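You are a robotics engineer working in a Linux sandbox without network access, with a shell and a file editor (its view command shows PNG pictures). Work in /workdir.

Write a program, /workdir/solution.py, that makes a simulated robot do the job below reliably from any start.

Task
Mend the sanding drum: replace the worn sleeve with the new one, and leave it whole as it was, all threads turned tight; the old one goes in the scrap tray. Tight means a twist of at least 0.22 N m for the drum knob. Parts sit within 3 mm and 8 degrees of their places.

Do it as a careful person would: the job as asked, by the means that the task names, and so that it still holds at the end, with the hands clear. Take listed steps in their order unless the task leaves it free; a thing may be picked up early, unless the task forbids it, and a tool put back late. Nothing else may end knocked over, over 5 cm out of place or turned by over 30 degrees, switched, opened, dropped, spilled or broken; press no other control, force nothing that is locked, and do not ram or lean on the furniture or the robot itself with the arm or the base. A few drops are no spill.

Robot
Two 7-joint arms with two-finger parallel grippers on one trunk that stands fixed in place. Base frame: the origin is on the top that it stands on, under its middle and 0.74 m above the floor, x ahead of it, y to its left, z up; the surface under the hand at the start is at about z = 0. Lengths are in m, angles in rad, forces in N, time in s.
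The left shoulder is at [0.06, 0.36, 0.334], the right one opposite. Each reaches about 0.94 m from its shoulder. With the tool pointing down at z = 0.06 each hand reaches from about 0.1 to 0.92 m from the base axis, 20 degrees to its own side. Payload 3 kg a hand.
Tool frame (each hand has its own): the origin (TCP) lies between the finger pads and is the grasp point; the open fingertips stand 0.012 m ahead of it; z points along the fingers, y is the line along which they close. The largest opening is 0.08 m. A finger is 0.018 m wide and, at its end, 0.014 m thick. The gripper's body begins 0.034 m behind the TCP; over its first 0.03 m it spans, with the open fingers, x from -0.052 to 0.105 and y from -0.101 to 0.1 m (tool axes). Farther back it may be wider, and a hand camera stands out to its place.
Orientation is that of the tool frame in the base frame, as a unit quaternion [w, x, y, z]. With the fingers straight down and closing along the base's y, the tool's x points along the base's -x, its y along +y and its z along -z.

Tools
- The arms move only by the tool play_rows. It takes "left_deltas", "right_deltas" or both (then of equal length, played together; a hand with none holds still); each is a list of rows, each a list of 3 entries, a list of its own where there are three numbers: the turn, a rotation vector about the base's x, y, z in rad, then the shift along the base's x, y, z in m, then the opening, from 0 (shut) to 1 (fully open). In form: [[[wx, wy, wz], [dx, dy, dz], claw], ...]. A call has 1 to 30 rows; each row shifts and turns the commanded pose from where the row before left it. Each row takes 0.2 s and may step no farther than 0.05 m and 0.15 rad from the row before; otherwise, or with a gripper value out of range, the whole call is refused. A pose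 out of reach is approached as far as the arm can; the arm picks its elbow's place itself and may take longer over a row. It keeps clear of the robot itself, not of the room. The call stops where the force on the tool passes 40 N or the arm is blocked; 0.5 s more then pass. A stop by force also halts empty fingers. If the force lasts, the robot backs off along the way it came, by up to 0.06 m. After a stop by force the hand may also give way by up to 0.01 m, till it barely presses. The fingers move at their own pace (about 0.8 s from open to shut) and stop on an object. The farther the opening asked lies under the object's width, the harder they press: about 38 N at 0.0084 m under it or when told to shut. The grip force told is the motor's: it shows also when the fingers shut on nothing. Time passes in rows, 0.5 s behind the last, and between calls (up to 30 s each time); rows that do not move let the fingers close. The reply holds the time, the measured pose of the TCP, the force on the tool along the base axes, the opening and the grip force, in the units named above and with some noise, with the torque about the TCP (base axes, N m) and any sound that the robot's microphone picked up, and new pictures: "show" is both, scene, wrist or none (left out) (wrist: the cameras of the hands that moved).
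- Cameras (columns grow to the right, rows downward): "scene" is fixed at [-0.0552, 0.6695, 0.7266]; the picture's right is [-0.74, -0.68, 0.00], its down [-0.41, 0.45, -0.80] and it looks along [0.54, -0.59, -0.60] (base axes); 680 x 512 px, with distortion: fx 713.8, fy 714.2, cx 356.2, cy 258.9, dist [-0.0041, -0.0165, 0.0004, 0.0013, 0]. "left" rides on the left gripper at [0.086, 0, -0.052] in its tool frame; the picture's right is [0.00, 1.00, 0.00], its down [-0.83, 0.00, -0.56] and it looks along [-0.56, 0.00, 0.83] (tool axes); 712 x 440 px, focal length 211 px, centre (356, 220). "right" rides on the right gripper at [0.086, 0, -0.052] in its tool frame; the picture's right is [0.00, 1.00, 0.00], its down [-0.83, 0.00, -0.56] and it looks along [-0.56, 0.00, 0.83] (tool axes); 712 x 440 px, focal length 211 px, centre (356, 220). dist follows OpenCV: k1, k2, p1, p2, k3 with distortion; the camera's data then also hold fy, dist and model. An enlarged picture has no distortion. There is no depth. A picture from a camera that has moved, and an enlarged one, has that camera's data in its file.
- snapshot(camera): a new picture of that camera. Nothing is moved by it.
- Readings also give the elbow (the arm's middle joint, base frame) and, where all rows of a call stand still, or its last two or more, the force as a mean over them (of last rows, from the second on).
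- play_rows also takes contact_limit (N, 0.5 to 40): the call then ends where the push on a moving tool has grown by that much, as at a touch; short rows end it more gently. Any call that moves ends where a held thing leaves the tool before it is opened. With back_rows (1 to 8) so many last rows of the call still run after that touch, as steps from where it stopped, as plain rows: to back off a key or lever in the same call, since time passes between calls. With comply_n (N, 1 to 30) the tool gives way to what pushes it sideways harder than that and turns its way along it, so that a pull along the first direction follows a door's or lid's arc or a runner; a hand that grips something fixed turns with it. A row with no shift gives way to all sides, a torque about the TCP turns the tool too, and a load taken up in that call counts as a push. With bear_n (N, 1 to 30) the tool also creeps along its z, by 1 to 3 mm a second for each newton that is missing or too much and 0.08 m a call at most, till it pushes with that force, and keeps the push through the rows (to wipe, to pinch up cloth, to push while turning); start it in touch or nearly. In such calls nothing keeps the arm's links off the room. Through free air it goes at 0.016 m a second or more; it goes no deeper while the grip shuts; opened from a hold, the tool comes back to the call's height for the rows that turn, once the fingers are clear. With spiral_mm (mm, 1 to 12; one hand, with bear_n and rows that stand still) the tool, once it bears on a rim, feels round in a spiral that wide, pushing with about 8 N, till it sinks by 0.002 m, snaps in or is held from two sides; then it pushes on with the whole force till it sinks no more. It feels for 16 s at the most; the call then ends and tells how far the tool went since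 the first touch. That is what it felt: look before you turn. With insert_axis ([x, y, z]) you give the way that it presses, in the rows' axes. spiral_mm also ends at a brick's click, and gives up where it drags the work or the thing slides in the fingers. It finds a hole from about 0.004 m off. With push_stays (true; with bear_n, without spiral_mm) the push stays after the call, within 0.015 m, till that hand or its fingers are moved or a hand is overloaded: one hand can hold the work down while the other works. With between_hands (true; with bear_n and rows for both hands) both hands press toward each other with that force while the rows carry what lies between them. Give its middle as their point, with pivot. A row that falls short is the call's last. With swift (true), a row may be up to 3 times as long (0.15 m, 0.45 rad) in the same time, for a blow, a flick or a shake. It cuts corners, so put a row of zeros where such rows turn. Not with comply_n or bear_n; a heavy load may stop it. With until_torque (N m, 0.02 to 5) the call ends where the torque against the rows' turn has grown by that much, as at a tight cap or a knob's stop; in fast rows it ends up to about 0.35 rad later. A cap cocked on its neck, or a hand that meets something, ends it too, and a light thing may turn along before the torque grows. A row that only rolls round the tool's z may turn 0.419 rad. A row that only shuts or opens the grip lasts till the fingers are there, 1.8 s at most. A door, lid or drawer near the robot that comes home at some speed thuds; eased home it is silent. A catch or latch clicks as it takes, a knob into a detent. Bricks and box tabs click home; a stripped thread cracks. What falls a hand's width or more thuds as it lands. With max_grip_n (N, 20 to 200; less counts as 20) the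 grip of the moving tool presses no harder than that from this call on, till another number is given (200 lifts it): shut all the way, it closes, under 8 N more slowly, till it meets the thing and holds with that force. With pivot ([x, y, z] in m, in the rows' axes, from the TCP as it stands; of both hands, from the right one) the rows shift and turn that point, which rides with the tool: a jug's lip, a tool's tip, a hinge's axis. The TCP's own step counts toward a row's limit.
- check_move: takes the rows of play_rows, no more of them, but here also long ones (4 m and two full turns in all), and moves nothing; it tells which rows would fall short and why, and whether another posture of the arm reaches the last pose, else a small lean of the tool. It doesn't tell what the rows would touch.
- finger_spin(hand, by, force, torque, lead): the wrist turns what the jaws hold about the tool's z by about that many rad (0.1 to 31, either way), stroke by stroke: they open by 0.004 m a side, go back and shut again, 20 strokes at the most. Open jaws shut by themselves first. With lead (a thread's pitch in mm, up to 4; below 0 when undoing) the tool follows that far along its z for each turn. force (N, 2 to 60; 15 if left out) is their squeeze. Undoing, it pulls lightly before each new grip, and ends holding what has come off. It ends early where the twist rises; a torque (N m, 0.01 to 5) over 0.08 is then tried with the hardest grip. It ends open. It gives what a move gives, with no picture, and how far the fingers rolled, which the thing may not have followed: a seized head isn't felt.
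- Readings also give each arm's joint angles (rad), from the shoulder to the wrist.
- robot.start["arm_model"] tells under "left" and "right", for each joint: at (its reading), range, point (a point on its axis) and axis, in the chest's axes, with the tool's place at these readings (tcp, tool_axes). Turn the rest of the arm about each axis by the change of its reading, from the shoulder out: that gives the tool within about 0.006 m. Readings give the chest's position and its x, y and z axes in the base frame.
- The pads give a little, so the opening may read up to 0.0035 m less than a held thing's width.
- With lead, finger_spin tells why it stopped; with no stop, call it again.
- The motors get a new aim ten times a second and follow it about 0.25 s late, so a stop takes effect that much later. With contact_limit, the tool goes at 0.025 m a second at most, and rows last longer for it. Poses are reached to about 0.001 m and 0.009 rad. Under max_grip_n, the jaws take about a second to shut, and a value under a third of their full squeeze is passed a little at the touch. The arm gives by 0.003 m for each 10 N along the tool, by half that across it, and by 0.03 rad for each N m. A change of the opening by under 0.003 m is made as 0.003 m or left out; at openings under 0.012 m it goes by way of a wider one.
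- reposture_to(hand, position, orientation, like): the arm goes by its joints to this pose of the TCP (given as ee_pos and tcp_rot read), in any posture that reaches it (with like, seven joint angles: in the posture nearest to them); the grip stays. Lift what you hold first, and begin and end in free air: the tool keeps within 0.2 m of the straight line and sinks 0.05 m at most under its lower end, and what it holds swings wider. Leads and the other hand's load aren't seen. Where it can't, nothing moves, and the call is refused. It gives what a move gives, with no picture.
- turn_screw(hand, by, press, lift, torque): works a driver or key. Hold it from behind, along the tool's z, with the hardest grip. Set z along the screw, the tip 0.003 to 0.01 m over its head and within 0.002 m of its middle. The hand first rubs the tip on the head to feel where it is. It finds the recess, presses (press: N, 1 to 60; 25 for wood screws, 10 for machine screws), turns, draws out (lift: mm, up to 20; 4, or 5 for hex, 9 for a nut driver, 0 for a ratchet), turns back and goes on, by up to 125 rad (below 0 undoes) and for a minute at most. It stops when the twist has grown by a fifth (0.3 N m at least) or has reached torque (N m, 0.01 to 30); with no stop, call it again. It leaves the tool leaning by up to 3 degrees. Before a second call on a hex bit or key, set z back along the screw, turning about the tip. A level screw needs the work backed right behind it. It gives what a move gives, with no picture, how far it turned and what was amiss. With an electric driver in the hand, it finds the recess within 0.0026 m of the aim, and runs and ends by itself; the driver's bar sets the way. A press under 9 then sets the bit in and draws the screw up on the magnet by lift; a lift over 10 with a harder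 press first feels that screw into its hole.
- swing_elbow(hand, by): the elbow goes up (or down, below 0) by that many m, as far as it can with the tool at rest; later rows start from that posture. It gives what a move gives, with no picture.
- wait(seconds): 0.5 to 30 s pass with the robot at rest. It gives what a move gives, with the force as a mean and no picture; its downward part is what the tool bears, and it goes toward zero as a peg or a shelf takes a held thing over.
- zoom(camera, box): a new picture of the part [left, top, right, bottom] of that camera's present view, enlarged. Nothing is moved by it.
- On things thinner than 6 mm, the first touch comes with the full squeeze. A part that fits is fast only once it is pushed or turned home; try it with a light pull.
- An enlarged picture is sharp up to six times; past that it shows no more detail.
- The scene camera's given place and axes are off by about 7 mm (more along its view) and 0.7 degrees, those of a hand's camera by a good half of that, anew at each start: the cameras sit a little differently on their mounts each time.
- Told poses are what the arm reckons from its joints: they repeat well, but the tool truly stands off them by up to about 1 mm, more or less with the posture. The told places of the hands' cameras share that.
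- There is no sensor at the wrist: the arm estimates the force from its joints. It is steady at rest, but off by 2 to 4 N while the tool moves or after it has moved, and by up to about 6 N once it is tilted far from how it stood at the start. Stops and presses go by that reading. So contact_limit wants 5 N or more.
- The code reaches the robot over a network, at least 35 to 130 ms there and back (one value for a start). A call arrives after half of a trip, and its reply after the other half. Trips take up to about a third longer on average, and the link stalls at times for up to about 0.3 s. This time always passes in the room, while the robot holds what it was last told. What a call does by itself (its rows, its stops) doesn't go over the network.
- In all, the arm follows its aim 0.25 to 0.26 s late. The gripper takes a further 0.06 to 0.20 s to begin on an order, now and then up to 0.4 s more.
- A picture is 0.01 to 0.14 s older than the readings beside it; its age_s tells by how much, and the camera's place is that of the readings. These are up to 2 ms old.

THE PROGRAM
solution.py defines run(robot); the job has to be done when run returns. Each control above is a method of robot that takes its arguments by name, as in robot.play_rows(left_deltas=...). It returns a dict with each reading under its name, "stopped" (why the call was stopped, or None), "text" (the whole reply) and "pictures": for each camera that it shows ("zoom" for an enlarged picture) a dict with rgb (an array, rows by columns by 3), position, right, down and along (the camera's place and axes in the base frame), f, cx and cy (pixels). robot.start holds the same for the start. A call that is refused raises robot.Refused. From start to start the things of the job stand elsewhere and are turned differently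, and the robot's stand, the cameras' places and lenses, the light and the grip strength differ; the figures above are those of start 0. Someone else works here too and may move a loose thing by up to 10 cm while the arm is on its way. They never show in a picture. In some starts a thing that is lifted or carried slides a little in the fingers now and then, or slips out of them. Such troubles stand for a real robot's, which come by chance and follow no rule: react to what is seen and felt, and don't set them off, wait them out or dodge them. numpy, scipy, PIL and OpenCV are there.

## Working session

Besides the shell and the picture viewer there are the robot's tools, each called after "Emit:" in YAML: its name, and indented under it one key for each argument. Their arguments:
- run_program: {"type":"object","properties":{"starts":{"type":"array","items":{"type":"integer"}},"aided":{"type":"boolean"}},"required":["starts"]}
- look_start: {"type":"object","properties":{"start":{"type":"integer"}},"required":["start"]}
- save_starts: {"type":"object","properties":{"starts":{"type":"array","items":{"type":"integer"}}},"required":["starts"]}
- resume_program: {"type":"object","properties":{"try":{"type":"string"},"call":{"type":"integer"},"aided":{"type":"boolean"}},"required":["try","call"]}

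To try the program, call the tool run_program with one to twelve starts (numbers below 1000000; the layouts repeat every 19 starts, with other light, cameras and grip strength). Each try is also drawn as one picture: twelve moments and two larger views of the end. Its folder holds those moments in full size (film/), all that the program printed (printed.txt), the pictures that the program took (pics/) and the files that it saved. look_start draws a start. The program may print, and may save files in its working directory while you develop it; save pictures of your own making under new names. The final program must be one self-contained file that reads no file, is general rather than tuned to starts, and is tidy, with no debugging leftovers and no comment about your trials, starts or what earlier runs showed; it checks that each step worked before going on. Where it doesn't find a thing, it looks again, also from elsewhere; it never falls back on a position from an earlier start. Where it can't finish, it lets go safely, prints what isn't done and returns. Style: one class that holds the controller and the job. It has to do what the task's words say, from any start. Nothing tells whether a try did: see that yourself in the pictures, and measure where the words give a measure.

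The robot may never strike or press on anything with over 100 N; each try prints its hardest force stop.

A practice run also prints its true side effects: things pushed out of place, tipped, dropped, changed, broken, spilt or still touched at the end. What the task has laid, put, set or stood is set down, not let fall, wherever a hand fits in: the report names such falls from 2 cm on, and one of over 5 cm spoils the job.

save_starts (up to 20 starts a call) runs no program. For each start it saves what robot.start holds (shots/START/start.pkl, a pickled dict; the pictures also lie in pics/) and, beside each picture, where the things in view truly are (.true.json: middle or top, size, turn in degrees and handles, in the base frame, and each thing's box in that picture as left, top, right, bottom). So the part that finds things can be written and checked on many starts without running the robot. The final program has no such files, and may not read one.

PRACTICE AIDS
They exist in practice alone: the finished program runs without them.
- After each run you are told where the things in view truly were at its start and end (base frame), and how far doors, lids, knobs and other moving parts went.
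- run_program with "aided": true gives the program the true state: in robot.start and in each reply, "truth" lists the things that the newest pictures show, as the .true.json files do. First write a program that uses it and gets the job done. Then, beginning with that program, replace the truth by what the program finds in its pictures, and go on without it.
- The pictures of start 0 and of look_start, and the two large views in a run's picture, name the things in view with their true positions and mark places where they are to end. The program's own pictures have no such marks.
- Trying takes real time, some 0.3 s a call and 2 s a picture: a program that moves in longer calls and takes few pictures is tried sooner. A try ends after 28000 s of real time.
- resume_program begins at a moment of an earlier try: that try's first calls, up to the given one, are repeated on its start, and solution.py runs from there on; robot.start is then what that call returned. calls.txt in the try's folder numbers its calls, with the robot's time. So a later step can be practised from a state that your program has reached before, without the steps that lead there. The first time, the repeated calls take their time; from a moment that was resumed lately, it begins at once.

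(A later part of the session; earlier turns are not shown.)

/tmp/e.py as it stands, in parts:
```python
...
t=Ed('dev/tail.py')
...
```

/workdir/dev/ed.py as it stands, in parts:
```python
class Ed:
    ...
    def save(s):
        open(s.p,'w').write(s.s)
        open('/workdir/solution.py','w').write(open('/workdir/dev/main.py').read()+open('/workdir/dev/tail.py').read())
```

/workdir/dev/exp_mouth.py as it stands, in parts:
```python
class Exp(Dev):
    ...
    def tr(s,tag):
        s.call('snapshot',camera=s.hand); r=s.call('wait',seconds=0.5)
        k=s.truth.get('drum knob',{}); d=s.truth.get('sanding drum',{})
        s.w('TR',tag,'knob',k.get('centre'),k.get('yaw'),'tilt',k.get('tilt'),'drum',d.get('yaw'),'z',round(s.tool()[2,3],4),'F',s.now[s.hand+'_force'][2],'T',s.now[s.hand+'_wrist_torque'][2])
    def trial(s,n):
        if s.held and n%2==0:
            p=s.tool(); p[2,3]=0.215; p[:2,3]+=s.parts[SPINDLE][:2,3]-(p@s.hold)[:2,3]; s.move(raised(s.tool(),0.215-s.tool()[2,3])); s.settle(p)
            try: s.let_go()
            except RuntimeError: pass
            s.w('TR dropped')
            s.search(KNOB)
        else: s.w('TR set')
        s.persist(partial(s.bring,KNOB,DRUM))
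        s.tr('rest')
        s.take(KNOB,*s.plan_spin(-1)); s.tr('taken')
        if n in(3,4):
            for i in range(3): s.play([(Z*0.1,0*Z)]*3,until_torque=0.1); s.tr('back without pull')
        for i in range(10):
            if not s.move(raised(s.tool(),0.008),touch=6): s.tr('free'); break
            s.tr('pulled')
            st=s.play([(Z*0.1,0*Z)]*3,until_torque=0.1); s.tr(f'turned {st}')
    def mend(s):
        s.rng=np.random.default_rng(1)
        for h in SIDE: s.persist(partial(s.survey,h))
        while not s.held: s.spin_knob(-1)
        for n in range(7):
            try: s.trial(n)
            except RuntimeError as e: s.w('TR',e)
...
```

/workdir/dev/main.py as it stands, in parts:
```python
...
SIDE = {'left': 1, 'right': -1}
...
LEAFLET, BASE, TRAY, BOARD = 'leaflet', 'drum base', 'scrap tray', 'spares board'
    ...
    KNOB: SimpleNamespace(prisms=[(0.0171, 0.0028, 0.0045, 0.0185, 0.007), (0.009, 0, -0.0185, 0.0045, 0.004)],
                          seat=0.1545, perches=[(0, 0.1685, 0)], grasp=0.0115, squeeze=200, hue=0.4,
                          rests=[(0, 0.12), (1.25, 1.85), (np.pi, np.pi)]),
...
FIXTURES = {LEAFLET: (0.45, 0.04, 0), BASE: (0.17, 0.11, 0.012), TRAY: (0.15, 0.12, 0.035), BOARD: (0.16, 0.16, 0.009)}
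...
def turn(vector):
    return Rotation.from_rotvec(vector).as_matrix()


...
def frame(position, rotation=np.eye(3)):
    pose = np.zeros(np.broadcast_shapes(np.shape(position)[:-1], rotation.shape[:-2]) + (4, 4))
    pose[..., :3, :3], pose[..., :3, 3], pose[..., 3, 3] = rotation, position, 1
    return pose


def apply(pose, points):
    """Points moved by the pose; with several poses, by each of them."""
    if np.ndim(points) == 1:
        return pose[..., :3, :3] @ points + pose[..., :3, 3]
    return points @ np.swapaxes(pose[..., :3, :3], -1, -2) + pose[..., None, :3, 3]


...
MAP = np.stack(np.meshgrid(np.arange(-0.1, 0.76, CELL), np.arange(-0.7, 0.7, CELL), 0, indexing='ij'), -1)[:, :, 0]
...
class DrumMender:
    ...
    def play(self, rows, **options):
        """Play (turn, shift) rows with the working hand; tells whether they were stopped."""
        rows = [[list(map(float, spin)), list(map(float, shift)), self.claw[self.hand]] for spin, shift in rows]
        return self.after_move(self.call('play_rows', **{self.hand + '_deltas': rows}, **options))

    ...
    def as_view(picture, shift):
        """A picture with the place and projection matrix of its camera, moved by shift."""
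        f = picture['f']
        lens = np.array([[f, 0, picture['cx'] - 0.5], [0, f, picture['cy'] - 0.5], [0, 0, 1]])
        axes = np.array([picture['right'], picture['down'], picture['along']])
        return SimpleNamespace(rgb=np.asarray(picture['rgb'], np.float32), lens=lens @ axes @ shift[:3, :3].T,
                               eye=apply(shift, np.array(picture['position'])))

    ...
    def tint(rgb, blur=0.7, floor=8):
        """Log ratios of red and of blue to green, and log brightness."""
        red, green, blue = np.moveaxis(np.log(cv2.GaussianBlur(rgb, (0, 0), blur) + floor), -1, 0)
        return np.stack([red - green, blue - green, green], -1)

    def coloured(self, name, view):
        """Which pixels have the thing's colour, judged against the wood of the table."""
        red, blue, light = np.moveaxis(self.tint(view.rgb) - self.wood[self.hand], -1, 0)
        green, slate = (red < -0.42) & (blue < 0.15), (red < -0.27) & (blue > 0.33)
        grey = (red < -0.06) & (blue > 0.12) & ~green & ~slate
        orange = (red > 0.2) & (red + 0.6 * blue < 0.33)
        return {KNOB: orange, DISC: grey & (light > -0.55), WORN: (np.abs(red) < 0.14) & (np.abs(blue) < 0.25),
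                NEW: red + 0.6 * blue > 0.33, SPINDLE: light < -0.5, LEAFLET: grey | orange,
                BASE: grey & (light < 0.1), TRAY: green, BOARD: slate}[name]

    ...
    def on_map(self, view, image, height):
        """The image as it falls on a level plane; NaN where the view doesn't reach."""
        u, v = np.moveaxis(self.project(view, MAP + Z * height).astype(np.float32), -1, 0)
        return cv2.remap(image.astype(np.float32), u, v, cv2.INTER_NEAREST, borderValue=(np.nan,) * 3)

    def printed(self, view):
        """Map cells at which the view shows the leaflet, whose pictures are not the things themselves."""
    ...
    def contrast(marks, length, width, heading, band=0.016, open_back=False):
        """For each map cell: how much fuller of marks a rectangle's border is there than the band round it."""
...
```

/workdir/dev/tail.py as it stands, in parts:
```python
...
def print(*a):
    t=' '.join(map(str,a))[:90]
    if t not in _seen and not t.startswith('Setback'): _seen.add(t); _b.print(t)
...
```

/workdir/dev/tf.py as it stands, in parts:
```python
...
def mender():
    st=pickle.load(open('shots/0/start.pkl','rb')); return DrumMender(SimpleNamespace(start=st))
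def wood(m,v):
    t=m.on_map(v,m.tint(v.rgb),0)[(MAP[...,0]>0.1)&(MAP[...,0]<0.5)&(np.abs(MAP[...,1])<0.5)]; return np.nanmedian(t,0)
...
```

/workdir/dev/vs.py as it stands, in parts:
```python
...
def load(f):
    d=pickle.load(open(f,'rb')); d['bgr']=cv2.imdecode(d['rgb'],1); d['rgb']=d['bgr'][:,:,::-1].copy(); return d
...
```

View /tmp/m.png

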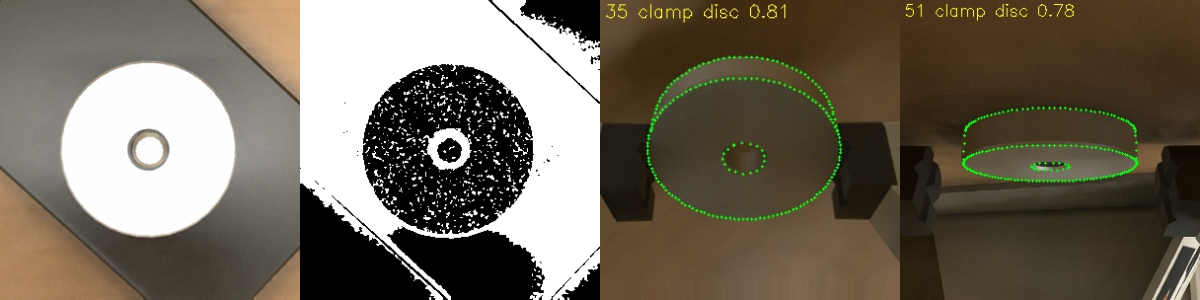

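```bash
cd /workdir; python3 - <<'E'
import sys; sys.path.insert(0,'dev'); from ed import Ed
e=Ed('dev/main.py')
e.rep("""        green, slate = (red < -0.42) & (blue < 0.15), (red < -0.27) & (blue > 0.33)
        grey = (red < -0.06) & (blue > 0.12) & ~green & ~slate
        orange = (red > 0.2) & (red + 0.6 * blue < 0.33)
""","""        green, slate = (red < -0.42) & (blue < 0.15), (red < -0.27) & (blue > 0.33) & (light < 0.3)
        grey = (red < -0.06) & (blue > 0.12) & ~green & ~slate
        orange = (red > 0.2) & (red + 0.6 * blue < 0.33) | (blue < -0.2) & (light > 0)     # yellower in full light
""")
e.rep("grasp=0.0115, squeeze=200, hue=0.4,","grasp=0.0115, squeeze=200, hue=0.3,")
e.save()
E
cat > dev/fix.py <<'E'
import sys,os; os.environ['OMP_NUM_THREADS']='1'; sys.path.insert(0,'dev'); from tf import *; import re,json,ast
from multiprocessing import Pool
def job(d):
    m=mender(); out=[]
    maps=[l for l in open(d+'/log.txt') if ' map [' in l and 'leaflet' in l.split('missed')[0]]
    if not maps: return []
    fx={n:frame([*p,0],turn(Z*np.radians(a))) for n,p,a in ast.literal_eval(maps[0].split(' map ')[1].split(' missed')[0])}
    for h in SIDE:
        fs=[f for f in sorted(glob.glob(f'{d}/pics/*_{h}.png')) if '/000_' not in f][:3]; ts=[]; vs=[]
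        if len(fs)<3: continue
        for f in fs:
            j=json.load(open(f[:-3]+'json')); j['rgb']=cv2.imread(f)[...,::-1].copy()
            v=m.as_view(j,np.eye(4)); vs.append(v); ahead=(np.abs(MAP[...,0]-0.3)<0.2)&(np.abs(MAP[...,1])<0.5); ts.append(m.on_map(v,m.tint(v.rgb),0))
        w=m.wood[h]=np.nanmedian(np.vstack([t[ahead] for t in ts]),0); m.hand=h; m.fixtures={}; row={'wood':w}
        for n,P in fx.items():
            loc=np.abs(apply(np.linalg.inv(P),MAP)); ins=(loc[...,0]<FIXTURES[n][0]/2-0.01)&(loc[...,1]<FIXTURES[n][1]/2-0.01)
            row[n]=np.nanmedian(np.vstack([t[ins] for t in ts]),0)-w
            length,width,height=FIXTURES[n]
            layers=np.array([m.on_map(v,m.coloured(n,v),0.75*height) for v in vs])
            if n!=LEAFLET: layers[[m.printed(v) for v in vs]&np.isfinite(layers)]=0
            marks=(np.nansum(layers,0)+0.005)/(np.isfinite(layers).sum(0)+0.01); hd=np.arctan2(P[1,0],P[0,0])
            sc=m.contrast(marks,length,width,hd,open_back=n==LEAFLET); near=np.linalg.norm(MAP-P[:3,3],axis=2)
            row[n+'s']=sc[near<0.03].max(),sc[near>0.12].max(); m.fixtures[n]=P
        out.append((d,h,row))
    return out
if __name__=='__main__':
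    ds={d.split('start')[1]:d for d in sorted(glob.glob('runs/02[0-9]*')+glob.glob('runs/03[0-9]*')) if os.path.exists(d+'/log.txt') and '037_' not in d}
    with Pool(2) as p: R=sum(p.map(job,list(ds.values())),[])
    print(len(R))
    for k in ['wood',*FIXTURES]:
        a=np.array([r[k] for _,_,r in R if k in r]); print(k,np.nanpercentile(a,[0,5,50,95,100],axis=0).T.round(2).tolist())
        if k!='wood':
            L=sorted((round(float(r[k+'s'][0]),2),round(float(r[k+'s'][1]),2),d[5:],h) for d,h,r in R if k in r); print('   low',L[:4],'median',L[len(L)//2][0],'max false',max(x[1] for x in L))
E
time python3 dev/fix.py 2>&1 | grep -v Warn
```

```text
98
wood [[0.16, 0.2, 0.26, 0.3, 0.33], [-0.51, -0.48, -0.43, -0.39, -0.32], [4.48, 4.58, 4.72, 4.87, 4.94]]
leaflet [[-0.22, -0.22, -0.21, -0.2, -0.19], [0.29, 0.31, 0.32, 0.33, 0.34], [-0.0, 0.39, 0.51, 0.55, 0.58]]
   low [(0.69, 0.41, '031_start3', 'left'), (0.7, 0.43, '032_start3021', 'right'), (0.7, 0.49, '032_start3025', 'right'), (0.71, 0.39, '031_start3005', 'right')] median 0.81 max false 0.55
drum base [[-0.22, -0.21, -0.17, -0.14, -0.13], [0.14, 0.16, 0.21, 0.32, 0.33], [-0.9, -0.84, -0.69, -0.32, -0.26]]
   low [(0.56, 0.23, '031_start3012', 'right'), (0.58, 0.21, '031_start3005', 'left'), (0.58, 0.27, '033_start3018', 'left'), (0.58, 0.3, '034_start3035', 'right')] median 0.65 max false 0.33
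scrap tray [[-0.73, -0.7, -0.68, -0.65, -0.64], [-0.13, -0.11, -0.09, -0.07, -0.06], [-0.21, -0.11, -0.06, 0.02, 0.07]]
   low [(0.6, 0.1, '031_start3011', 'right'), (0.62, 0.13, '034_start3028', 'left'), (0.63, 0.1, '032_start3025', 'right'), (0.63, 0.14, '032_start3019', 'right')] median 0.74 max false 0.22
spares board [[-0.37, -0.36, -0.35, -0.33, -0.25], [0.4, 0.41, 0.43, 0.44, 0.44], [-0.47, -0.35, -0.22, -0.08, -0.05]]
   low [(0.51, 0.16, '033_start3018', 'left'), (0.59, 0.15, '033_start3018', 'right'), (0.65, 0.12, '031_start3011', 'left'), (0.66, 0.12, '020_start13', 'left')] median 0.78 max false 0.18
real	0m28.971s
user	0m45.771s
sys	0m4.550s
```

```bash
cd /workdir; python3 - <<'E'
s=open('dev/exp_mouth.py').read()
s=s.replace("""        if n in(3,4):
            for i in range(3): s.play([(Z*0.1,0*Z)]*3,until_torque=0.1); s.tr('back without pull')
""","").replace("st=s.play([(Z*0.1,0*Z)]*3,until_torque=0.1); s.tr(f'turned {st}')","st=s.play([(0*Z,0*Z)]*4+[(Z*0.05,0*Z)]*6,bear_n=20,until_torque=0.6); s.tr(f'turned {st} '+str(s.now['stopped'])[:60])").replace("if s.held and n%2==0:","if s.held:").replace("0.215","0.21").replace("range(7)","range(10)")
open('dev/exp_mouth.py','w').write(s)
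E
cat dev/main.py dev/tail.py dev/exp_mouth.py > solution.py
```

```text
(no output)
```

Emit:
run_program:
  starts: [3034,3027]
  aided: true

```text
start 3034: the program crashed; ended at 4586 s after 1885 calls; force stops 2, the hardest at 40 N; side effects: none; picture: runs/038_start3034/film.png
truly, at the start (base frame, m): sanding drum middle [0.301, 0.018, 0.075], turned -25.0 degrees; new sleeve middle [0.349, 0.24, 0.047], turned -120.0 degrees; clamp disc middle [0.301, 0.018, 0.132], turned -25.0 degrees; drum knob middle [0.301, 0.018, 0.154], turned -25.0 degrees; worn sleeve middle [0.301, 0.018, 0.09], turned -25.0 degrees; scrap tray top [0.309, -0.229, 0.004], turned 54.0 degrees; scrap tray middle [0.309, -0.229, 0.018], turned -126.0 degrees; leaflet middle [0.568, 0.064, 0.133], turned -84.0 degrees; spares board middle [0.339, 0.286, 0.012], turned -98.0 degrees
truly, at the end (base frame, m): sanding drum middle [0.3, 0.017, 0.075], turned -26.0 degrees; new sleeve middle [0.349, 0.24, 0.047], turned -120.0 degrees; clamp disc middle [0.3, 0.017, 0.132], turned -25.0 degrees; drum knob middle [-0.024, 0.13, 0.018], turned 163.0 degrees; worn sleeve middle [0.3, 0.017, 0.09], turned -25.0 degrees; scrap tray top [0.309, -0.229, 0.004], turned 54.0 degrees; scrap tray middle [0.309, -0.229, 0.018], turned -126.0 degrees; leaflet middle [0.568, 0.064, 0.133], turned -84.0 degrees; spares board middle [0.339, 0.286, 0.012], turned -98.0 degrees
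Traceback (most recent call last):
  File "solution.py", line 1245, in run
    def run(robot): Exp(robot).mend()
                    ~~~~~~~~~~~~~~~^^
  File "solution.py", line 1243, in mend
    try: s.trial(n)
         ~~~~~~~^^^
  File "solution.py", line 1233, in trial
    s.take(KNOB,*s.plan_spin(-1)); s.tr('taken')
                 ~~~~~~~~~~~^^^^
  File "solution.py", line 871, in plan_spin
    tools, holds = self.grasps(KNOB, [0])
                   ~~~~~~~~~~~^^^^^^^^^^^
  File "solution.py", line 779, in grasps
    pose = self.parts[name]
           ~~~~~~~~~~^^^^^^
KeyError: 'knob'

start 3027: the program ran to its end; ended at 1035 s after 775 calls; force stops 0; side effects: drum knob is still touched; picture: runs/038_start3027/film.png
truly, at the start (base frame, m): sanding drum middle [0.273, -0.043, 0.075], turned -135.0 degrees; new sleeve middle [0.483, 0.25, 0.021], turned 98.0 degrees; clamp disc middle [0.273, -0.043, 0.132], turned -135.0 degrees; drum knob middle [0.273, -0.043, 0.154], turned -135.0 degrees; worn sleeve middle [0.273, -0.043, 0.09], turned -135.0 degrees; scrap tray top [0.354, -0.359, 0.004], turned 84.0 degrees; leaflet middle [0.6, -0.196, 0.133], turned -87.0 degrees; spares board middle [0.344, 0.208, 0.012], turned -82.0 degrees; scrap tray middle [0.354, -0.359, 0.018], turned -96.0 degrees
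truly, at the end (base frame, m): sanding drum middle [0.273, -0.049, 0.075], turned -124.0 degrees; new sleeve middle [0.483, 0.25, 0.021], turned 98.0 degrees; clamp disc middle [0.273, -0.049, 0.132], turned -124.0 degrees; drum knob middle [0.273, -0.05, 0.162], turned 138.0 degrees; worn sleeve middle [0.273, -0.049, 0.09], turned -124.0 degrees; scrap tray top [0.354, -0.359, 0.004], turned 84.0 degrees; spares board middle [0.344, 0.208, 0.012], turned -82.0 degrees; scrap tray middle [0.354, -0.359, 0.018], turned -96.0 degrees; leaflet middle [0.6, -0.196, 0.133], turned -87.0 degrees
```

```bash
cd /workdir; for r in runs/038*; do echo $r; grep -c "out of sight" $r/log.txt; grep " TR " $r/log.txt | cut -d' ' -f3- | grep -v -E "^(taken|pulled|dropped)" | sed 's/tilt 0 //'; done
```

```text
runs/038_start3027
0
rest knob [0.272, -0.043, 0.162] 36.0 drum -135.0 z 0.2503 F 1.3 T -0.06
turned False None knob [0.272, -0.043, 0.162] 53.0 drum -135.0 z 0.1735 F 22.0 T 0.0
turned False None knob [0.272, -0.043, 0.162] 71.0 drum -135.0 z 0.1734 F 19.7 T -0.11
turned False None knob [0.272, -0.043, 0.162] 88.0 drum -135.0 z 0.1732 F 20.1 T -0.06
turned False None knob [0.272, -0.044, 0.162] 105.0 drum -135.0 z 0.1732 F 23.1 T -0.09
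turned False None knob [0.272, -0.044, 0.162] 122.0 drum -135.0 z 0.1734 F 17.0 T -0.12
turned False None knob [0.272, -0.044, 0.162] 139.0 drum -135.0 z 0.1734 F 20.8 T -0.14
turned False None knob [0.272, -0.044, 0.162] 156.0 drum -135.0 z 0.1735 F 20.9 T -0.04
turned False None knob [0.272, -0.044, 0.162] 174.0 drum -135.0 z 0.1734 F 21.9 T -0.13
turned False None knob [0.273, -0.044, 0.162] -170.0 drum -135.0 z 0.1734 F 19.6 T -0.09
turned False None knob [0.273, -0.045, 0.162] -152.0 drum -135.0 z 0.1736 F 22.0 T -0.02
rest knob [0.272, -0.043, 0.162] -152.0 drum -135.0 z 0.2501 F 2.6 T -0.07
turned True stopped in row 7 (left hand): the torque grew by the amount  knob [0.272, -0.044, 0.162] -150.0 drum -135.0 z 0.174 F -0.4 T -0.07
turned True stopped in row 7 (left hand): the torque grew by the amount  knob [0.272, -0.045, 0.162] -149.0 drum -133.0 z 0.1738 F 1.3 T -0.11
turned True stopped in row 7 (left hand): the torque grew by the amount  knob [0.272, -0.046, 0.162] -147.0 drum -132.0 z 0.1737 F -0.8 T 0.03
turned True stopped in row 7 (left hand): the torque grew by the amount  knob [0.273, -0.046, 0.162] -146.0 drum -130.0 z 0.1735 F 1.0 T 0.0
turned True stopped in row 7 (left hand): the torque grew by the amount  knob [0.272, -0.046, 0.162] -144.0 drum -129.0 z 0.1732 F 1.5 T 0.01
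turned False None knob [0.272, -0.046, 0.162] -127.0 drum -129.0 z 0.1731 F 17.8 T -0.15
turned False None knob [0.272, -0.046, 0.162] -109.0 drum -129.0 z 0.1732 F 20.1 T -0.16
turned False None knob [0.272, -0.046, 0.162] -92.0 drum -129.0 z 0.1732 F 20.2 T -0.18
turned False None knob [0.272, -0.046, 0.162] -74.0 drum -129.0 z 0.173 F 21.5 T -0.12
turned False None knob [0.273, -0.047, 0.162] -57.0 drum -129.0 z 0.1731 F 21.2 T -0.05
rest knob [0.272, -0.046, 0.162] 45.0 drum -129.0 z 0.232 F 1.0 T -0.17
turned True stopped in row 7 (left hand): the torque grew by the amount  knob [0.272, -0.047, 0.162] 46.0 drum -127.0 z 0.1742 F 0.1 T -0.03
turned True stopped in row 7 (left hand): the torque grew by the amount  knob [0.272, -0.047, 0.162] 47.0 drum -126.0 z 0.1737 F 0.9 T 0.01
turned True stopped in row 7 (left hand): the torque grew by the amount  knob [0.272, -0.048, 0.162] 49.0 drum -125.0 z 0.1737 F 0.4 T -0.02
turned False None knob [0.272, -0.048, 0.162] 67.0 drum -125.0 z 0.1737 F 21.5 T -0.18
turned False None knob [0.272, -0.048, 0.162] 84.0 drum -125.0 z 0.1735 F 17.5 T 0.08
turned False None knob [0.272, -0.048, 0.162] 101.0 drum -125.0 z 0.1733 F 20.4 T -0.04
turned False None knob [0.272, -0.048, 0.162] 119.0 drum -125.0 z 0.1731 F 21.3 T -0.11
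turned False None knob [0.272, -0.048, 0.162] 136.0 drum -125.0 z 0.1731 F 22.0 T -0.16
turned False None knob [0.273, -0.048, 0.162] 153.0 drum -125.0 z 0.173 F 18.4 T -0.09
turned False None knob [0.273, -0.048, 0.162] 171.0 drum -125.0 z 0.173 F 20.2 T -0.11
the hand did not get where it was sent
rest knob [0.272, -0.048, 0.162] 172.0 drum -125.0 z 0.2503 F 0.5 T 0.03
turned False None knob [0.272, -0.048, 0.162] -171.0 drum -125.0 z 0.1737 F 19.2 T 0.01
turned False None knob [0.272, -0.048, 0.162] -153.0 drum -125.0 z 0.1737 F 20.1 T -0.03
turned False None knob [0.272, -0.049, 0.162] -136.0 drum -125.0 z 0.1736 F 21.8 T 0.02
turned False None knob [0.272, -0.049, 0.162] -119.0 drum -125.0 z 0.1736 F 20.5 T -0.12
turned False None knob [0.272, -0.049, 0.162] -102.0 drum -125.0 z 0.1736 F 19.4 T -0.01
turned False None knob [0.273, -0.049, 0.162] -85.0 drum -125.0 z 0.1735 F 18.7 T -0.01
turned False None knob [0.273, -0.049, 0.162] -68.0 drum -125.0 z 0.1735 F 15.4 T 0.0
turned False None knob [0.273, -0.049, 0.162] -50.0 drum -125.0 z 0.1735 F 18.3 T 0.04
turned False None knob [0.273, -0.049, 0.162] -33.0 drum -125.0 z 0.1736 F 21.3 T -0.11
turned False None knob [0.273, -0.049, 0.162] -16.0 drum -125.0 z 0.1736 F 20.9 T -0.16
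rest knob [0.272, -0.048, 0.162] -17.0 drum -125.0 z 0.2505 F 1.2 T 0.09
turned False None knob [0.273, -0.049, 0.162] 0.0 drum -125.0 z 0.1739 F 19.1 T -0.06
turned False None knob [0.273, -0.049, 0.162] 17.0 drum -125.0 z 0.1738 F 20.5 T -0.09
turned False None knob [0.273, -0.049, 0.162] 34.0 drum -125.0 z 0.1738 F 20.9 T -0.08
turned False None knob [0.273, -0.049, 0.162] 51.0 drum -125.0 z 0.1738 F 22.4 T -0.02
turned False None knob [0.273, -0.049, 0.162] 68.0 drum -125.0 z 0.1738 F 19.5 T -0.07
turned False None knob [0.273, -0.049, 0.162] 86.0 drum -125.0 z 0.1737 F 19.7 T -0.02
turned False None knob [0.273, -0.049, 0.162] 103.0 drum -125.0 z 0.1737 F 18.5 T -0.03
turned False None knob [0.273, -0.049, 0.162] 120.0 drum -125.0 z 0.1737 F 19.3 T 0.0
turned False None knob [0.273, -0.049, 0.162] 137.0 drum -125.0 z 0.1737 F 20.6 T 0.02
turned False None knob [0.273, -0.049, 0.162] 154.0 drum -125.0 z 0.1736 F 21.3 T -0.04
the hand did not get where it was sent
rest knob [0.273, -0.049, 0.162] 156.0 drum -125.0 z 0.2502 F 1.3 T -0.2
turned False None knob [0.273, -0.049, 0.162] 173.0 drum -124.0 z 0.1729 F 21.9 T -0.06
turned False None knob [0.273, -0.049, 0.162] -170.0 drum -124.0 z 0.1728 F 22.0 T -0.19
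turned False None knob [0.273, -0.049, 0.162] -153.0 drum -124.0 z 0.1728 F 18.4 T -0.02
turned False None knob [0.273, -0.049, 0.162] -136.0 drum -124.0 z 0.1728 F 19.3 T -0.07
turned False None knob [0.273, -0.049, 0.162] -119.0 drum -124.0 z 0.1729 F 18.8 T 0.0
turned False None knob [0.273, -0.049, 0.162] -101.0 drum -124.0 z 0.1728 F 19.9 T 0.05
turned False None knob [0.273, -0.049, 0.162] -84.0 drum -124.0 z 0.1728 F 20.4 T -0.14
turned False None knob [0.273, -0.049, 0.162] -67.0 drum -124.0 z 0.173 F 21.8 T 0.03
turned False None knob [0.273, -0.049, 0.162] -50.0 drum -124.0 z 0.1729 F 17.6 T 0.03
turned False None knob [0.273, -0.049, 0.162] -33.0 drum -124.0 z 0.1729 F 21.4 T 0.04
the hand did not get where it was sent
rest knob [0.273, -0.049, 0.162] -34.0 drum -124.0 z 0.2499 F 1.6 T 0.08
turned False None knob [0.273, -0.049, 0.162] -16.0 drum -124.0 z 0.1739 F 16.0 T -0.01
turned False None knob [0.273, -0.049, 0.162] 1.0 drum -124.0 z 0.1739 F 19.7 T -0.08
turned False None knob [0.273, -0.049, 0.162] 18.0 drum -124.0 z 0.1739 F 20.4 T -0.13
turned False None knob [0.273, -0.049, 0.162] 35.0 drum -124.0 z 0.1736 F 20.2 T 0.0
turned False None knob [0.273, -0.049, 0.162] 52.0 drum -124.0 z 0.1735 F 19.9 T -0.08
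turned False None knob [0.273, -0.05, 0.162] 69.0 drum -124.0 z 0.1736 F 16.5 T -0.03
turned False None knob [0.273, -0.05, 0.162] 87.0 drum -124.0 z 0.1736 F 18.9 T -0.07
turned False None knob [0.273, -0.05, 0.162] 104.0 drum -124.0 z 0.1736 F 19.6 T -0.2
turned False None knob [0.273, -0.05, 0.162] 121.0 drum -124.0 z 0.1736 F 18.5 T -0.06
turned False None knob [0.273, -0.05, 0.162] 138.0 drum -124.0 z 0.1735 F 20.0 T 0.0
runs/038_start3034
0
rest knob [0.3, 0.017, 0.162] 124.0 drum -25.0 z 0.2501 F 0.0 T 0.05
turned False None knob [0.301, 0.017, 0.162] 141.0 drum -26.0 z 0.1738 F 19.3 T 0.05
turned False None knob [0.301, 0.017, 0.162] 158.0 drum -26.0 z 0.1738 F 20.5 T -0.11
turned False None knob [0.301, 0.017, 0.162] 175.0 drum -26.0 z 0.1739 F 17.8 T -0.13
turned False None knob [0.301, 0.017, 0.162] -168.0 drum -26.0 z 0.1738 F 19.1 T 0.03
turned False None knob [0.301, 0.017, 0.162] -151.0 drum -26.0 z 0.1738 F 19.6 T -0.21
turned False None knob [0.301, 0.017, 0.162] -134.0 drum -26.0 z 0.1737 F 19.7 T -0.03
turned False None knob [0.301, 0.017, 0.162] -116.0 drum -26.0 z 0.1737 F 21.3 T -0.11
turned False None knob [0.301, 0.017, 0.162] -100.0 drum -26.0 z 0.1737 F 21.1 T -0.14
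turned False None knob [0.301, 0.017, 0.162] -82.0 drum -26.0 z 0.1736 F 21.3 T 0.08
turned False None knob [0.301, 0.017, 0.162] -66.0 drum -26.0 z 0.1736 F 21.7 T -0.08
rest knob [-0.024, 0.13, 0.018] 163.0 tilt 90 drum -26.0 z 0.2489 F 2.9 T -0.07
```

```bash
cd /workdir; f=runs/038_start3034/log.txt; grep -n -i -E "stopped" $f | grep -v "changed by as much" | cut -c1-330 | head; grep SETBACK $f | cut -d' ' -f3- | sed 's/ [0-9]*$//' | sort | uniq -c; grep -E "sight.* knob" $f | awk '$6>0.68' | tail -12 | cut -c1-170
```

```text
137:312   c finger r {'by': -31} [0.3005, 0.0159, 0.1782] w 0.0363 F [-0.6, 0.9, 0.1] q [0.83, -0.04, 0.17, 2.57, 0.02, 0.61, -3.27] ['fingers rolled: -7.33', 'strokes: 3', 'stopped: it has come off its thread and is still held']
204:376   c play_r r {'contact_limit': 6} [0.3007, 0.0164, 0.1737] w 0.0363 F [-1.5, -0.3, 0.9] q [0.9, -0.03, 0.1, 2.57, 0.01, 0.59, -0.86] ['stops so far: 1, the hardest at 40 N', 'stopped in row 2 (right hand): the force on the tool passed its limit at 40 N (the readings are from after the']
216:388   c play_r r {'contact_limit': 6} [0.3011, 0.0166, 0.1737] w 0.0363 F [-2.0, 0.0, -0.4] q [0.89, -0.02, 0.11, 2.57, 0.02, 0.59, -1.47] ['stops so far: 2, the hardest at 40 N', 'stopped in row 2 (right hand): the force on the tool passed its limit at 40 N (the readings are from after the']
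     12 RuntimeError('the knob is nowhere to be seen')
      4 RuntimeError('there is no way to take the knob')
3638 sight 369 knob  12 0.73  ([-0.0231, 0.1298, 0.0199], 86.7) d [-1.   3.3 -2.6] err [-0.1 -0.2 -2.1] truetilt 90
3688 sight 375 knob  12 0.70  ([-0.0215, 0.1285, 0.0217], 85.2) d [ 1.4  2.8 -0.8] err [ 2.   1.  -4.2] truetilt 90
3688 sight 376 knob  70 0.73  ([-0.0293, 0.1315, 0.0142], 88.2) d [ -8.6   6.3 -10.3] err [-4.6 -0.4  4.8] truetilt 90
3836 sight 390 knob  12 0.73  ([-0.0276, 0.1319, 0.0168], 90.7) d [-6.6  5.8 -5.7] err [-3.5 -1.4  1.9] truetilt 90
3843 sight 396 knob  70 0.70  ([0.0216, -0.6382, 0.0288], 91.0) d [ 0.9 -6.3  4.3] err [-264.5  721.3   44.9] truetilt 90
4035 sight 413 knob  70 0.70  ([0.2443, -0.6529, 0.0248], 89.8) d [7.5 1.3 0.2] err [-826.9   34.7   -5.9] truetilt 90
4119 sight 417 knob  12 0.71  ([-0.0237, 0.1298, 0.0205], 89.2) d [-0.9  4.4 -2. ] err [-0.1 -0.  -2.6] truetilt 90
4127 sight 422 knob  70 0.72  ([0.0947, -0.6239, 0.0332], 158.9) d [-3.4  7.7  8.6] err [-199.1  736.5   23.6] truetilt 90
4127 sight 423 knob  70 0.69  ([0.0381, -0.6273, 0.032], 159.1) d [8.3 3.6 7.5] err [-250.8  716.5   35.3] truetilt 90
4376 sight 447 knob  70 0.71  ([0.0933, -0.6297, 0.0309], 159.1) d [-3.3  4.   6.3] err [-196.2  742.9   25.8] truetilt 90
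4560 sight 459 knob  12 0.74  ([-0.0284, 0.1321, 0.0163], 90.6) d [-7.   5.3 -6.2] err [-4.3 -1.4  2.6] truetilt 90
4566 sight 461 knob  70 0.69  ([-0.0242, 0.1302, 0.0201], 88.9) d [-4.6  5.4 -4.4] err [-0.6 -0.1 -2.1] truetilt 90
```

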